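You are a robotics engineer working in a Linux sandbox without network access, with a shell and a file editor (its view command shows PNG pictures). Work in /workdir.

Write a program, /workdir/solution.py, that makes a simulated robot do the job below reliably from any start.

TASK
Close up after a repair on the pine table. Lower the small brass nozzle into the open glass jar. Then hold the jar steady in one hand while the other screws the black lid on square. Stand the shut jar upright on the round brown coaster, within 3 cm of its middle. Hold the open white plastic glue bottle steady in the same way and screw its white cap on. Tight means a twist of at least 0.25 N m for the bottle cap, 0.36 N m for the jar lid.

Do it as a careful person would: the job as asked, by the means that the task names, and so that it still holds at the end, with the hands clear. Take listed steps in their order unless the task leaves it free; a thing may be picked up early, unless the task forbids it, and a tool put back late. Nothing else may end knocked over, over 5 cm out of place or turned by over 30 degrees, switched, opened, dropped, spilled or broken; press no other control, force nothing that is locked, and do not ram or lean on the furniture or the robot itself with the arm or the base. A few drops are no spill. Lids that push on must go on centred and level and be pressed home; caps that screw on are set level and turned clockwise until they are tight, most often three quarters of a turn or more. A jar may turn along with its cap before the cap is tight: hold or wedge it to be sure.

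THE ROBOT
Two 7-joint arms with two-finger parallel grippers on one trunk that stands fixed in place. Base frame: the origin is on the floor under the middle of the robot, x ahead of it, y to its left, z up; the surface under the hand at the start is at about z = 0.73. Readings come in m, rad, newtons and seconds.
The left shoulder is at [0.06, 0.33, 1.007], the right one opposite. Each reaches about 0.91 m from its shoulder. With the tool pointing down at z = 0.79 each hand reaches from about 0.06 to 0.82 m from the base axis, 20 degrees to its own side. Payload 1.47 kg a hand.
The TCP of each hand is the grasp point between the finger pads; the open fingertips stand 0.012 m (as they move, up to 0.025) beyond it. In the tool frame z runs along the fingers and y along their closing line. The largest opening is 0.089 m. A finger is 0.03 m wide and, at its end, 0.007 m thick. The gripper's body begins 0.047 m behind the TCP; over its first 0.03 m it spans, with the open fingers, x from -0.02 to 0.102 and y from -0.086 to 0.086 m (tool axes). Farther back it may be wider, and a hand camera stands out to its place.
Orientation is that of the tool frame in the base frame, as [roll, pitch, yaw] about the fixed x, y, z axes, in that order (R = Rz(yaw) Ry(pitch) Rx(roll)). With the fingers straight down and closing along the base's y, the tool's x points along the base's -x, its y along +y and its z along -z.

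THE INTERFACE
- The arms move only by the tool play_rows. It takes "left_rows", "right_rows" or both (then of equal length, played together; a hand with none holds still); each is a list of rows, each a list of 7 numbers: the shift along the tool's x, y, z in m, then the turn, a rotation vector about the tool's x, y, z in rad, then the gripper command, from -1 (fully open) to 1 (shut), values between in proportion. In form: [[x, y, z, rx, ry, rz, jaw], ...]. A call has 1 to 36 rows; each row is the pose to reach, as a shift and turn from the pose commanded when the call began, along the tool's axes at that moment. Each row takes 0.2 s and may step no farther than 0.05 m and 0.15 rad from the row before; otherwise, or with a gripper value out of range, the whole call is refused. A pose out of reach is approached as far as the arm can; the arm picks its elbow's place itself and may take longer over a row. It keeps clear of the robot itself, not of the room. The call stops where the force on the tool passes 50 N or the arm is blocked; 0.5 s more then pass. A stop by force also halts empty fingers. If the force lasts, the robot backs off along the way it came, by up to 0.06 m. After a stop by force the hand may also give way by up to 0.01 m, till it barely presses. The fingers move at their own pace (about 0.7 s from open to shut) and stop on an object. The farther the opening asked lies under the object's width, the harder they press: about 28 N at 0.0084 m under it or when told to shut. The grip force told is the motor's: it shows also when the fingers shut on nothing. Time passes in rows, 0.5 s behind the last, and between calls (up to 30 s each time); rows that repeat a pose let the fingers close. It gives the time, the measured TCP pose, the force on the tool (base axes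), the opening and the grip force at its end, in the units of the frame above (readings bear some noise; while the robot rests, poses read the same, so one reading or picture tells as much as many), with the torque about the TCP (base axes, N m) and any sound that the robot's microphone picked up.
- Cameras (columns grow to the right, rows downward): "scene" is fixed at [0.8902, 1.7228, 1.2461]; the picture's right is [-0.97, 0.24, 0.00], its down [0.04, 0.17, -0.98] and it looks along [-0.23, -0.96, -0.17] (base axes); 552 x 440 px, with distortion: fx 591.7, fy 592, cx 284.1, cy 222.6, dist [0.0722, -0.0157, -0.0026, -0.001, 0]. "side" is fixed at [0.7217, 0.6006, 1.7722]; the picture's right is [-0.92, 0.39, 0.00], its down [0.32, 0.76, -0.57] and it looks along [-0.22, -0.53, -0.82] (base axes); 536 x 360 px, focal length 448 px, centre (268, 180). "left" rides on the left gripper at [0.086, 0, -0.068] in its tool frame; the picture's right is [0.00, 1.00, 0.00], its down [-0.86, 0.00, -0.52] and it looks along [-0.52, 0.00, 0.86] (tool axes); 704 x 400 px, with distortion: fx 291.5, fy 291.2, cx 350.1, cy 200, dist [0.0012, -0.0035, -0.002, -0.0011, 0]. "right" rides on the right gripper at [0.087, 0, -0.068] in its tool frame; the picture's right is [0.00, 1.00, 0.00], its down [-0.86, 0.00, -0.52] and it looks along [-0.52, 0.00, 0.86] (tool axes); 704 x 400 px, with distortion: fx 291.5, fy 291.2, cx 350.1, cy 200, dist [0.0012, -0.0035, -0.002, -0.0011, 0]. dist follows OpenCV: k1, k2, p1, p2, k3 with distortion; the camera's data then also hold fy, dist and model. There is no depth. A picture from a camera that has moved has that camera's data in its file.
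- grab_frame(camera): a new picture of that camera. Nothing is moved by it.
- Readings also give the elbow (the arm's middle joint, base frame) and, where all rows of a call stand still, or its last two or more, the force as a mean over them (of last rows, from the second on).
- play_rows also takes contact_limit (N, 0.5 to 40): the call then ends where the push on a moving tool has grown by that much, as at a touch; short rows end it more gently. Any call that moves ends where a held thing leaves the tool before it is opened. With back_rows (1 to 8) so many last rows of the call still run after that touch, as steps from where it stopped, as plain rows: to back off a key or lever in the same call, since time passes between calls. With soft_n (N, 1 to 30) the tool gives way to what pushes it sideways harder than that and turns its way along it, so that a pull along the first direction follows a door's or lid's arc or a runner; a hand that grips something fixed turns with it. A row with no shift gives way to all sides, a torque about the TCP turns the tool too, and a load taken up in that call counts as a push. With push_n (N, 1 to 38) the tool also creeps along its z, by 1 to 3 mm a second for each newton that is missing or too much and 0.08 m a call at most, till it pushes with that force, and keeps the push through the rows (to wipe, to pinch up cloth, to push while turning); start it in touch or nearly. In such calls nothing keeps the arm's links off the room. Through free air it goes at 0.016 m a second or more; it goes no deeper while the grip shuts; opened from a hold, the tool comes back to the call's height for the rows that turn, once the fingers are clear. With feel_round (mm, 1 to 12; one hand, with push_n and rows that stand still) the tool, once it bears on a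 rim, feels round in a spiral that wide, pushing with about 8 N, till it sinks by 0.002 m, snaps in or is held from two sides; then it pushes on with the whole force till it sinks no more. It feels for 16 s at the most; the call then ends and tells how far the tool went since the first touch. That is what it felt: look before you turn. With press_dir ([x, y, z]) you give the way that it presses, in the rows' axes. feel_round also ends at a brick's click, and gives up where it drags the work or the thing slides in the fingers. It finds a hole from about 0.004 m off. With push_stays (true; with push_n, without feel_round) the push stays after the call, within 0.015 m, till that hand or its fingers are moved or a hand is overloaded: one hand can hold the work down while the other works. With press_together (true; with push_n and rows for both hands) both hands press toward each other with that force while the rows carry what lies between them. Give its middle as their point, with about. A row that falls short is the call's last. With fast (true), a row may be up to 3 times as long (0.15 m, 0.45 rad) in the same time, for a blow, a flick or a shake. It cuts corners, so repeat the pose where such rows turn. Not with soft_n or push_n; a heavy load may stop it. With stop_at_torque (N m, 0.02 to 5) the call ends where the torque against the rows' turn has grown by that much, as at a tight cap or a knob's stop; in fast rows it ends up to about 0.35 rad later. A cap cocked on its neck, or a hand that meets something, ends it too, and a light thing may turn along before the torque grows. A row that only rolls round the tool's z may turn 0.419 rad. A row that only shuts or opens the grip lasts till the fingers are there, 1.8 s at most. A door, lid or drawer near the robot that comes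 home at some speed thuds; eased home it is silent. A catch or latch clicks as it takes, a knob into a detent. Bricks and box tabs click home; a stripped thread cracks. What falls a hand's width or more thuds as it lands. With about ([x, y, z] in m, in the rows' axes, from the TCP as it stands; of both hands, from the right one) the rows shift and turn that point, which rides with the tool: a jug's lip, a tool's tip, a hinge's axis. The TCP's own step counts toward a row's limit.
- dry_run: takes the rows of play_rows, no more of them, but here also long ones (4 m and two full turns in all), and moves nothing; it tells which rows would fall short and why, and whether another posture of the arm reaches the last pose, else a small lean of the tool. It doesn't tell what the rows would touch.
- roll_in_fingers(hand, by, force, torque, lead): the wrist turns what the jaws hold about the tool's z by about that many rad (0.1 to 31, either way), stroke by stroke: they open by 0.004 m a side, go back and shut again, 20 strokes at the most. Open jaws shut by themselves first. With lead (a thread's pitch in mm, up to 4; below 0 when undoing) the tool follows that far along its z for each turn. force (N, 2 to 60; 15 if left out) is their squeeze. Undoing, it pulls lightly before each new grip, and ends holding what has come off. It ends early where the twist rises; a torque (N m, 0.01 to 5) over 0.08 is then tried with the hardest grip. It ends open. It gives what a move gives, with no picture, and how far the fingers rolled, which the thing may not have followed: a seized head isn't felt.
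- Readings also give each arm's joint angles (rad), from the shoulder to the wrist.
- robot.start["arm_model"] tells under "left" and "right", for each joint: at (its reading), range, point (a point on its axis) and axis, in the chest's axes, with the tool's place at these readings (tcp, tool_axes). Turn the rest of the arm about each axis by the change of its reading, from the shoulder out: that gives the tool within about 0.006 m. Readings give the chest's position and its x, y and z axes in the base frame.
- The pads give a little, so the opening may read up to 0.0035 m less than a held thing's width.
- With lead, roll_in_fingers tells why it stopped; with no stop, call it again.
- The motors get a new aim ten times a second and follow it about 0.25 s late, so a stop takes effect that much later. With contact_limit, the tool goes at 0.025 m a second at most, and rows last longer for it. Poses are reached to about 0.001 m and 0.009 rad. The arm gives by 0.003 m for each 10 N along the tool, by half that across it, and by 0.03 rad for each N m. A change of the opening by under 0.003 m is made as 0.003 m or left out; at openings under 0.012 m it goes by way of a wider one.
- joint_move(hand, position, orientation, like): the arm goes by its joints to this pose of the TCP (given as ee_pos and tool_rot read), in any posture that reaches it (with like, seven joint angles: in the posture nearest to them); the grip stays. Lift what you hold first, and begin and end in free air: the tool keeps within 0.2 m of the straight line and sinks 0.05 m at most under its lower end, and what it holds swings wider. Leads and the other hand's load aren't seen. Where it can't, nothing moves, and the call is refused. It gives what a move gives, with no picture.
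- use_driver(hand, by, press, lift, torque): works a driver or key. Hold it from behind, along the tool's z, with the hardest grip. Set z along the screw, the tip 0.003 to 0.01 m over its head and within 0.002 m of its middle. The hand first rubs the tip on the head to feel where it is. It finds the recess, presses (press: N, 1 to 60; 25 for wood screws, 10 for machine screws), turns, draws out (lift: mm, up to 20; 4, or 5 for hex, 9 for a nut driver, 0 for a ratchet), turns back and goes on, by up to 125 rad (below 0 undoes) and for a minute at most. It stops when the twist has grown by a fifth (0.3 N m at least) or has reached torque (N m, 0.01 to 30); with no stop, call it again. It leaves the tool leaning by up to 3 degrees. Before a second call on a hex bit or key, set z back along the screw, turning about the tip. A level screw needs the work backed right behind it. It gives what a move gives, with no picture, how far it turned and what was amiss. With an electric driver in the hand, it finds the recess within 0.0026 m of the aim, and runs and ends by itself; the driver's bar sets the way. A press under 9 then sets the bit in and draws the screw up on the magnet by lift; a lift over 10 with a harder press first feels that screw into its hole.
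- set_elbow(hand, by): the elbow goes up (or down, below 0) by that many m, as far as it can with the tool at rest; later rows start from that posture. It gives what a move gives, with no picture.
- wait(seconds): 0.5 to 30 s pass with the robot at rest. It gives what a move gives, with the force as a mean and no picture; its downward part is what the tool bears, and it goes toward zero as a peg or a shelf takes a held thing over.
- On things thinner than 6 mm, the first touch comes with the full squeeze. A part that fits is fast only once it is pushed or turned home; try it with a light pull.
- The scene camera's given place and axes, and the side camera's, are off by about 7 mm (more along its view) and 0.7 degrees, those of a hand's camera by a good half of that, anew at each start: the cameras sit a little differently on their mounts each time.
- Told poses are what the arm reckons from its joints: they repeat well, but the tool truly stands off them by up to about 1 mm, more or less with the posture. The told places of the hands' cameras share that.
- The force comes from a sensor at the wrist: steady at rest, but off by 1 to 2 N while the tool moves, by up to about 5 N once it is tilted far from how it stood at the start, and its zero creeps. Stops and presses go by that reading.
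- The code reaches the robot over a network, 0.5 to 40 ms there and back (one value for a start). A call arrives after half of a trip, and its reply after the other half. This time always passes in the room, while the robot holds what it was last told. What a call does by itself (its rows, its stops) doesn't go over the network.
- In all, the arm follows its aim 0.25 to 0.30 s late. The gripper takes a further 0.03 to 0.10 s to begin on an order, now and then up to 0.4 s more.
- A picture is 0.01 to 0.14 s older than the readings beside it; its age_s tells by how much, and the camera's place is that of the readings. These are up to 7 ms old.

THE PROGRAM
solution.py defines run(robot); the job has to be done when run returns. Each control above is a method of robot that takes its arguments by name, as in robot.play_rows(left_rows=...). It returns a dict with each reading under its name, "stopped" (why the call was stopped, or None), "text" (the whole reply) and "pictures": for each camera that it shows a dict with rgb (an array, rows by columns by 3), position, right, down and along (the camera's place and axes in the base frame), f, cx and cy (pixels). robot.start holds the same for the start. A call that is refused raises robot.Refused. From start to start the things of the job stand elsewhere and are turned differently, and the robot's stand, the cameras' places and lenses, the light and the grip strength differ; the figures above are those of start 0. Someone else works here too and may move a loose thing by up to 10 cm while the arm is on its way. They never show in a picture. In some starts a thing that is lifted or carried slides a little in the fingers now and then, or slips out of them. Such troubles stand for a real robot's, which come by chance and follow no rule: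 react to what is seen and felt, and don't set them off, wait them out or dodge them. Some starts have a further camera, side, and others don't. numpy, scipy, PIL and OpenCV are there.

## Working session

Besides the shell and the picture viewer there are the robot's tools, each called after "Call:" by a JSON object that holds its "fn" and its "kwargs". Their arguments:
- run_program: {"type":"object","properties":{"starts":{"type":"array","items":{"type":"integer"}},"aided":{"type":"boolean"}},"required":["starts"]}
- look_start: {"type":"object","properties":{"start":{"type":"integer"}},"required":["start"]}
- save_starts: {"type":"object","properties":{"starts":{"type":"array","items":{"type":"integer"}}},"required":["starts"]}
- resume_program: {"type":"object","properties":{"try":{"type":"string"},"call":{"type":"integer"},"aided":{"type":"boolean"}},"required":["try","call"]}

Start 0 reads:
time: 0.0
left_ee_pos: [0.3828, 0.2608, 1.0628]
left_tool_rot: [-3.136, 0.002, -3.139]
left_contact_force: [0.0, 0.0, 0.0]
left_ft_torque: [0.0, 0.0, 0.0]
left_opening: 0.0888
left_gripper_force: 0.1
left_joint angles: [1.018, -0.648, -0.586, 2.227, -0.337, 1.478, -2.578]
left_elbow: [0.0101, 0.466, 1.267]
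right_ee_pos: [0.3785, -0.1005, 1.0681]
right_tool_rot: [-3.141, 0.0, -3.142]
right_contact_force: [0.0, 0.0, 0.0]
right_ft_torque: [0.0, 0.0, 0.0]
right_opening: 0.0888
right_gripper_force: 0.1
right_joint angles: [0.833, -0.298, -0.176, 2.051, -0.052, 1.384, -2.468]
right_elbow: [0.0419, -0.363, 1.3021]
chest position: [-0.0001, 0.0001, 1.007]
chest axes: [[1.0, -0.0002, 0.0], [0.0002, 1.0, 0.0], [0.0, 0.0, 1.0]]
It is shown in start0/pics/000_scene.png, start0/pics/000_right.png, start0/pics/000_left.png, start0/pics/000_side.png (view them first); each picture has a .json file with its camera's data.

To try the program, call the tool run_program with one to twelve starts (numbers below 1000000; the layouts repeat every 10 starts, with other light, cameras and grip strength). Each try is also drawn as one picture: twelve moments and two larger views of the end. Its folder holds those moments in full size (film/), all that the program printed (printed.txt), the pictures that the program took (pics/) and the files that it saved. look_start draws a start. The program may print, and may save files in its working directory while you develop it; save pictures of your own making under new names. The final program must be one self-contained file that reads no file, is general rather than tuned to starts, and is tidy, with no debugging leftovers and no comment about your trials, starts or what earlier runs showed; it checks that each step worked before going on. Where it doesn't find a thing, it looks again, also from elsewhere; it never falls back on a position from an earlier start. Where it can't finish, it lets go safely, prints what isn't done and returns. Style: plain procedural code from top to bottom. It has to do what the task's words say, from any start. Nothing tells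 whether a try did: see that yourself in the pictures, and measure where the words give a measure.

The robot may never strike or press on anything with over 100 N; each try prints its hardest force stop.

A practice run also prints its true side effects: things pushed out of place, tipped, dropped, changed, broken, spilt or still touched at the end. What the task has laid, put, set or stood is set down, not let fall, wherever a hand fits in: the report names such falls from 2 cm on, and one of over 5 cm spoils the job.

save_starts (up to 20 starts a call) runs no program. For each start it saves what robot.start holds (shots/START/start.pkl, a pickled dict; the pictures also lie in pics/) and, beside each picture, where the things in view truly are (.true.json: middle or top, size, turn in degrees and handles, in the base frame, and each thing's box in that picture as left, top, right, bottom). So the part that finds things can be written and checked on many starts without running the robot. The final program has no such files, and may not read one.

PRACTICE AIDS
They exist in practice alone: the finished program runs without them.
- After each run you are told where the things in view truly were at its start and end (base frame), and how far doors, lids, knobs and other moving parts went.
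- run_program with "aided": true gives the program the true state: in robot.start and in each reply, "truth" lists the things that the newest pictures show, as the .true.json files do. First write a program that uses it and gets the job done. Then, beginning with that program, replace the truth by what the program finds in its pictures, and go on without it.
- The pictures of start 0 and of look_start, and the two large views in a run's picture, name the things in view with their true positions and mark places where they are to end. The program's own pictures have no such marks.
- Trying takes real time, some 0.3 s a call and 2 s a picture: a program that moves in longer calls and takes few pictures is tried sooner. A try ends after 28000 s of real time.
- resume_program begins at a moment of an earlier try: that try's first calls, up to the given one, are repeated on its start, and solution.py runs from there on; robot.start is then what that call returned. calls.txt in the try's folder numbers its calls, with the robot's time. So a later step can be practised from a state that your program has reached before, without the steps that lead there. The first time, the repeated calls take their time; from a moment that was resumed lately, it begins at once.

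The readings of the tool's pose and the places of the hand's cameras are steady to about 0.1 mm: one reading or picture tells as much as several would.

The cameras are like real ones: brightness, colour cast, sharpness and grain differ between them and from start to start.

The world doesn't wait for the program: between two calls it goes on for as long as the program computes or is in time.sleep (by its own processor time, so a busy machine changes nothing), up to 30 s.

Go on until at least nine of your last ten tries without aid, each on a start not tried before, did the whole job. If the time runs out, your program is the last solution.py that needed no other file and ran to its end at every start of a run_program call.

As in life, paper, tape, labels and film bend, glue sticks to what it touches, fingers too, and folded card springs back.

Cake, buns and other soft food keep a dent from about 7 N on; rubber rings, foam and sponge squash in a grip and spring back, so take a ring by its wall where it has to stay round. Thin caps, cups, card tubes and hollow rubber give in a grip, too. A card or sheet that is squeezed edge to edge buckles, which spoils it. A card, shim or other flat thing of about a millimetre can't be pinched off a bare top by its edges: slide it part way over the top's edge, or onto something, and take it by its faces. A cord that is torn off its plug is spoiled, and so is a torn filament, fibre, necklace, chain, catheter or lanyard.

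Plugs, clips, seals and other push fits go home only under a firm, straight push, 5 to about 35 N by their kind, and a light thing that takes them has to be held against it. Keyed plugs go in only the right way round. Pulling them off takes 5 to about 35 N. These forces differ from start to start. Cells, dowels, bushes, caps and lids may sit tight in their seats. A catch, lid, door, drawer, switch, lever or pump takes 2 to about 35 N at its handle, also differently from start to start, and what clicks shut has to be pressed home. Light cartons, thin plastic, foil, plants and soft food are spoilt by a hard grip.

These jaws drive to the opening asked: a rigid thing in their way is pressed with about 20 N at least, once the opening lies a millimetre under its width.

```bash
cd /workdir; ls -laR . | head -50; cat start0/pics/*.json; nproc; free -g; python3 -c "import cv2, scipy, numpy, sys; print(cv2.__version__, scipy.__version__, numpy.__version__, sys.version)"; pip list 2>/dev/null
```

```text
.:
total 16
drwxr-xr-x  4 agent agent 4096 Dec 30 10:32 .
drwxr-xr-x 22 root  root  4096 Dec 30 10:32 ..
drwxr-xr-x  2 agent agent 4096 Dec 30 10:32 pics
drwxr-xr-x  3 agent agent 4096 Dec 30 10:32 start0

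./pics:
total 8
drwxr-xr-x 2 agent agent 4096 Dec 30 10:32 .
drwxr-xr-x 4 agent agent 4096 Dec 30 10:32 ..

./start0:
total 12
drwxr-xr-x 3 agent agent 4096 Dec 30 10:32 .
drwxr-xr-x 4 agent agent 4096 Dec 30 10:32 ..
drwxr-xr-x 2 agent agent 4096 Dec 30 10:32 pics

./start0/pics:
total 1428
drwxr-xr-x 2 agent agent   4096 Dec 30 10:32 .
drwxr-xr-x 3 agent agent   4096 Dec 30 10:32 ..
-rw-r--r-- 1 agent agent    274 Jan  1  1970 000_left.json
-rw-r--r-- 1 agent agent 411926 Jan  1  1970 000_left.png
-rw-r--r-- 1 agent agent    277 Jan  1  1970 000_right.json
-rw-r--r-- 1 agent agent 360390 Jan  1  1970 000_right.png
-rw-r--r-- 1 agent agent    275 Jan  1  1970 000_scene.json
-rw-r--r-- 1 agent agent 381932 Jan  1  1970 000_scene.png
-rw-r--r-- 1 agent agent    197 Jan  1  1970 000_side.json
-rw-r--r-- 1 agent agent 275622 Jan  1  1970 000_side.png
{"position": [0.2961, 0.2614, 1.13], "right": [-0.0006, 1.0, -0.0051], "down": [0.8559, 0.0031, 0.5172], "along": [0.5172, -0.0039, -0.8559], "f": 291.5, "cx": 350.1, "cy": 200.0, "fy": 291.2, "dist": [0.0012, -0.0035, -0.002, -0.0011, 0], "model": "radial", "age_s": 0.033}{"position": [0.2925, -0.1012, 1.1361], "right": [0.0012, 1.0, -0.0002], "down": [0.8562, -0.0009, 0.5166], "along": [0.5166, -0.0008, -0.8562], "f": 291.5, "cx": 350.1, "cy": 200.0, "fy": 291.2, "dist": [0.0012, -0.0035, -0.002, -0.0011, 0], "model": "radial", "age_s": 0.017}{"position": [0.8902, 1.7228, 1.2461], "right": [-0.9717, 0.2363, 0.0], "down": [0.041, 0.1684, -0.9849], "along": [-0.2328, -0.957, -0.1733], "f": 591.7, "cx": 284.1, "cy": 222.6, "fy": 592.0, "dist": [0.0722, -0.0157, -0.0026, -0.001, 0], "model": "radial", "age_s": 0.014}{"position": [0.7217, 0.6006, 1.7722], "right": [-0.9223, 0.3866, 0.0], "down": [0.3172, 0.7567, -0.5717], "along":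 [-0.221, -0.5272, -0.8205], "f": 448.1, "cx": 268.0, "cy": 180.0, "age_s": 0.024}2
               total        used        free      shared  buff/cache   available
Mem:               3           0           3           0           0           3
Swap:              0           0           0
4.12.0 1.16.1 2.3.5 3.13.15 (main, Aug  5 2026, 12:25:43) [GCC 15.3.0]
```

View /workdir/start0/pics/000_scene.png

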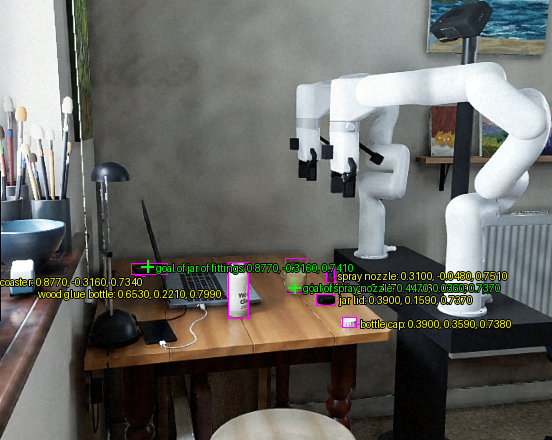

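View /workdir/start0/pics/000_right.png

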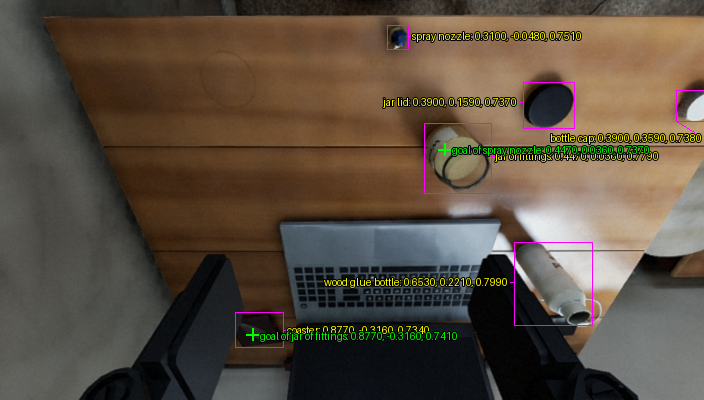

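View /workdir/start0/pics/000_left.png

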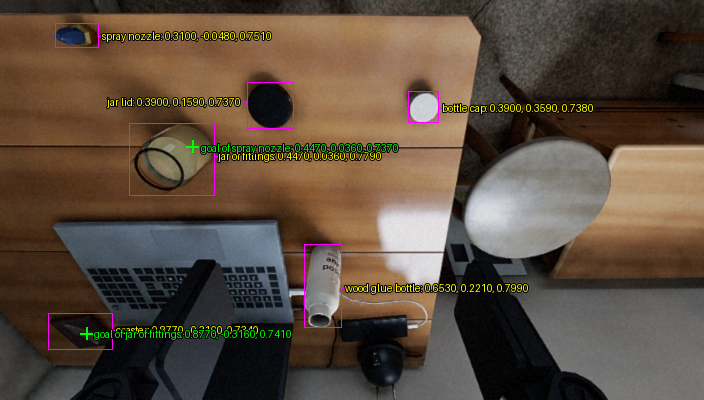

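View /workdir/start0/pics/000_side.png

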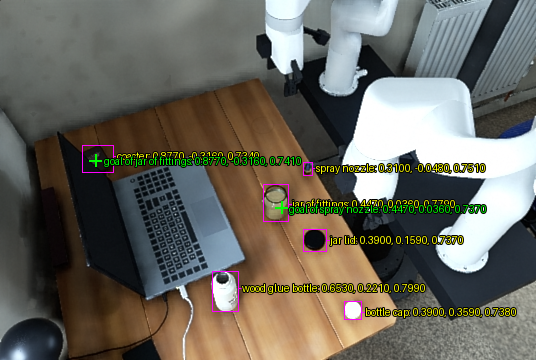

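Call:
{"fn": "save_starts", "kwargs": {"starts": [0,1,2,3,4,5,6,7,8,9,10,11,12,13,14,15,16,17,18,19]}}

```text
shots/0: start.pkl, pics/000_scene.true.json, pics/000_right.true.json, pics/000_left.true.json, pics/000_side.true.json
shots/1: start.pkl, pics/000_scene.true.json, pics/000_right.true.json, pics/000_left.true.json, pics/000_side.true.json
shots/2: start.pkl, pics/000_scene.true.json, pics/000_right.true.json, pics/000_left.true.json, pics/000_side.true.json
shots/3: start.pkl, pics/000_scene.true.json, pics/000_right.true.json, pics/000_left.true.json, pics/000_side.true.json
shots/4: start.pkl, pics/000_scene.true.json, pics/000_right.true.json, pics/000_left.true.json, pics/000_side.true.json
shots/5: start.pkl, pics/000_scene.true.json, pics/000_right.true.json, pics/000_left.true.json, pics/000_side.true.json
shots/6: start.pkl, pics/000_scene.true.json, pics/000_right.true.json, pics/000_left.true.json, pics/000_side.true.json
shots/7: start.pkl, pics/000_scene.true.json, pics/000_right.true.json, pics/000_left.true.json, pics/000_side.true.json
shots/8: start.pkl, pics/000_scene.true.json, pics/000_right.true.json, pics/000_left.true.json, pics/000_side.true.json
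shots/9: start.pkl, pics/000_scene.true.json, pics/000_right.true.json, pics/000_left.true.json, pics/000_side.true.json
shots/10: start.pkl, pics/000_scene.true.json, pics/000_right.true.json, pics/000_left.true.json, pics/000_side.true.json
shots/11: start.pkl, pics/000_scene.true.json, pics/000_right.true.json, pics/000_left.true.json, pics/000_side.true.json
shots/12: start.pkl, pics/000_scene.true.json, pics/000_right.true.json, pics/000_left.true.json, pics/000_side.true.json
shots/13: start.pkl, pics/000_scene.true.json, pics/000_right.true.json, pics/000_left.true.json, pics/000_side.true.json
shots/14: start.pkl, pics/000_scene.true.json, pics/000_right.true.json, pics/000_left.true.json, pics/000_side.true.json
shots/15: start.pkl, pics/000_scene.true.json, pics/000_right.true.json, pics/000_left.true.json, pics/000_side.true.json
shots/16: start.pkl, pics/000_scene.true.json, pics/000_right.true.json, pics/000_left.true.json, pics/000_side.true.json
shots/17: start.pkl, pics/000_scene.true.json, pics/000_right.true.json, pics/000_left.true.json, pics/000_side.true.json
shots/18: start.pkl, pics/000_scene.true.json, pics/000_right.true.json, pics/000_left.true.json, pics/000_side.true.json
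shots/19: start.pkl, pics/000_scene.true.json, pics/000_right.true.json, pics/000_left.true.json, pics/000_side.true.json
```

```bash
cd /workdir; ls -R shots/0; cat shots/0/pics/000_left.true.json; echo; python3 -c "
import pickle, numpy as np
s=pickle.load(open('shots/0/start.pkl','rb'))
for k,v in s.items():
    if k=='pictures':
        for c,p in v.items():
            print(c,{kk:(vv.shape if kk=='rgb' else vv) for kk,vv in p.items()})
    else: print(k,':',v)
"
```

```text
shots/0:
pics
start.pkl

shots/0/pics:
000_left.json
000_left.png
000_left.true.json
000_right.json
000_right.png
000_right.true.json
000_scene.json
000_scene.png
000_scene.true.json
000_side.json
000_side.png
000_side.true.json
{"time_s": 0.0, "things": [{"name": "spray nozzle", "centre": [0.31, -0.048, 0.751], "size": [0.021, 0.024, 0.042], "yaw": -103.0, "tilt": 0, "foot_top_z": [0.73, 0.772], "box": [55, 23, 98, 47]}, {"name": "jar of fittings", "centre": [0.447, 0.036, 0.779], "size": [0.066, 0.066, 0.098], "yaw": 4.0, "tilt": 0, "foot_top_z": [0.73, 0.828], "box": [129, 123, 214, 195]}, {"name": "coaster", "centre": [0.877, -0.316, 0.734], "size": [0.1, 0.1, 0.008], "yaw": 12.0, "tilt": 0, "foot_top_z": [0.73, 0.738], "box": [48, 313, 112, 349]}, {"name": "wood glue bottle", "centre": [0.653, 0.221, 0.799], "size": [0.052, 0.052, 0.138], "yaw": -136.0, "tilt": 0, "foot_top_z": [0.73, 0.868], "box": [304, 244, 341, 327]}, {"name": "bottle cap", "centre": [0.39, 0.359, 0.738], "size": [0.037, 0.037, 0.016], "yaw": -90.0, "tilt": 0, "foot_top_z": [0.73, 0.746], "box": [408, 91, 438, 122]}, {"name": "jar lid", "centre": [0.39, 0.159, 0.737], "size": [0.056, 0.056, 0.015], "yaw": -90.0, "tilt": 0, "foot_top_z": [0.73, 0.745], "box": [247, 82, 293, 128]}]}
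stopped : None
text : time: 0.0
left_ee_pos: [0.3828, 0.2608, 1.0628]
left_tool_rot: [-3.136, 0.002, -3.139]
left_contact_force: [0.0, 0.0, 0.0]
left_ft_torque: [0.0, 0.0, 0.0]
left_opening: 0.0888
left_gripper_force: 0.1
left_joint angles: [1.018, -0.648, -0.586, 2.227, -0.337, 1.478, -2.578]
left_elbow: [0.0101, 0.466, 1.267]
right_ee_pos: [0.3785, -0.1005, 1.0681]
right_tool_rot: [-3.141, 0.0, -3.142]
right_contact_force: [0.0, 0.0, 0.0]
right_ft_torque: [0.0, 0.0, 0.0]
right_opening: 0.0888
right_gripper_force: 0.1
right_joint angles: [0.833, -0.298, -0.176, 2.051, -0.052, 1.384, -2.468]
right_elbow: [0.0419, -0.363, 1.3021]
chest position: [-0.0001, 0.0001, 1.007]
chest axes: [[1.0, -0.0002, 0.0], [0.0002, 1.0, 0.0], [0.0, 0.0, 1.0]]
time : 0.0
left_ee_pos : [0.3828, 0.2608, 1.0628]
left_tool_rot : [-3.136, 0.002, -3.139]
left_contact_force : [0.0, 0.0, 0.0]
left_ft_torque : [0.0, 0.0, 0.0]
left_opening : 0.0888
left_gripper_force : 0.1
left_joint angles : [1.018, -0.648, -0.586, 2.227, -0.337, 1.478, -2.578]
left_elbow : [0.0101, 0.466, 1.267]
right_ee_pos : [0.3785, -0.1005, 1.0681]
right_tool_rot : [-3.141, 0.0, -3.142]
right_contact_force : [0.0, 0.0, 0.0]
right_ft_torque : [0.0, 0.0, 0.0]
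right_opening : 0.0888
right_gripper_force : 0.1
right_joint angles : [0.833, -0.298, -0.176, 2.051, -0.052, 1.384, -2.468]
right_elbow : [0.0419, -0.363, 1.3021]
chest position : [-0.0001, 0.0001, 1.007]
chest axes : [[1.0, -0.0002, 0.0], [0.0002, 1.0, 0.0], [0.0, 0.0, 1.0]]
scene {'position': array([0.8902, 1.7228, 1.2461]), 'right': array([-0.9717,  0.2363,  0.    ]), 'down': array([ 0.041 ,  0.1684, -0.9849]), 'along': array([-0.2328, -0.957 , -0.1733]), 'f': 591.7, 'cx': 284.1, 'cy': 222.6, 'fy': 592.0, 'dist': array([ 0.0722, -0.0157, -0.0026, -0.001 ,  0.    ]), 'model': 'radial', 'age_s': 0.014, 'rgb': (440, 552, 3)}
right {'position': array([ 0.2925, -0.1012,  1.1361]), 'right': array([ 1.2e-03,  1.0e+00, -2.0e-04]), 'down': array([ 0.8562, -0.0009,  0.5166]), 'along': array([ 5.166e-01, -8.000e-04, -8.562e-01]), 'f': 291.5, 'cx': 350.1, 'cy': 200.0, 'fy': 291.2, 'dist': array([ 0.0012, -0.0035, -0.002 , -0.0011,  0.    ]), 'model': 'radial', 'age_s': 0.017, 'rgb': (400, 704, 3)}
left {'position': array([0.2961, 0.2614, 1.13  ]), 'right': array([-6.0e-04,  1.0e+00, -5.1e-03]), 'down': array([0.8559, 0.0031, 0.5172]), 'along': array([ 0.5172, -0.0039, -0.8559]), 'f': 291.5, 'cx': 350.1, 'cy': 200.0, 'fy': 291.2, 'dist': array([ 0.0012, -0.0035, -0.002 , -0.0011,  0.    ]), 'model': 'radial', 'age_s': 0.033, 'rgb': (400, 704, 3)}
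side {'position': array([0.7217, 0.6006, 1.7722]), 'right': array([-0.9223,  0.3866,  0.    ]), 'down': array([ 0.3172,  0.7567, -0.5717]), 'along': array([-0.221 , -0.5272, -0.8205]), 'f': 448.1, 'cx': 268.0, 'cy': 180.0, 'age_s': 0.024, 'rgb': (360, 536, 3)}
arm_model : {'left': {'at': [1.01718, -0.64664, -0.58573, 2.22739, -0.33755, 1.47812, -2.57837], 'range': [[-3.05433, 3.05433], [-2.02458, 2.05949], [-3.05433, 3.05433], [-0.05236, 3.15905], [-3.05433, 3.05433], [-1.65806, 3.10669], [-3.05433, 3.05433]], 'point': [[0.06, 0.33, 0.0], [0.06, 0.33, 0.0], [-0.0328, 0.4802, 0.2338], [0.0102, 0.4657, 0.2602], [0.3182, 0.3024, 0.3023], [0.3182, 0.3024, 0.3023], [0.3826, 0.2615, 0.2056]], 'axis': [[0.0, 0.0, -1.0], [0.8506, 0.5258, 0.0], [0.3168, -0.5125, -0.7981], [0.4769, 0.8134, -0.333], [-0.8428, 0.5308, 0.0894], [0.5326, 0.8463, -0.0033], [-0.0009, 0.0045, 1.0]], 'slides': [False, False, False, False, False, False, False], 'tcp': [0.3828, 0.2608, 0.0558], 'tool_axes': [[-1.0, -0.0015, -0.0009], [-0.0015, 1.0, -0.0045], [0.0009, -0.0045, -1.0]]}, 'right': {'at': [0.83235, -0.29863, -0.1768, 2.05129, -0.05236, 1.38457, -2.46859], 'range': [[-3.05433, 3.05433], [-2.02458, 2.05949], [-3.05433, 3.05433], [-0.05236, 3.15905], [-3.05433, 3.05433], [-1.65806, 3.10669], [-3.05433, 3.05433]], 'point': [[0.06, -0.33, 0.0], [0.06, -0.33, 0.0], [0.002, -0.3938, 0.28], [0.0421, -0.3634, 0.2952], [0.319, -0.1479, 0.308], [0.319, -0.1479, 0.308], [0.3784, -0.1005, 0.211]], 'axis': [[0.0, 0.0, 1.0], [-0.7396, 0.6731, 0.0], [-0.198, -0.2176, 0.9557], [-0.6149, 0.7869, 0.0518], [0.7685, 0.6126, -0.1849], [-0.6233, 0.782, 0.0003], [0.0, 0.0004, -1.0]], 'slides': [False, False, False, False, False, False, False], 'tcp': [0.3784, -0.1004, 0.0612], 'tool_axes': [[-1.0, 0.0001, 0.0], [0.0001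, 1.0, 0.0004], [0.0, 0.0004, -1.0]]}}
```

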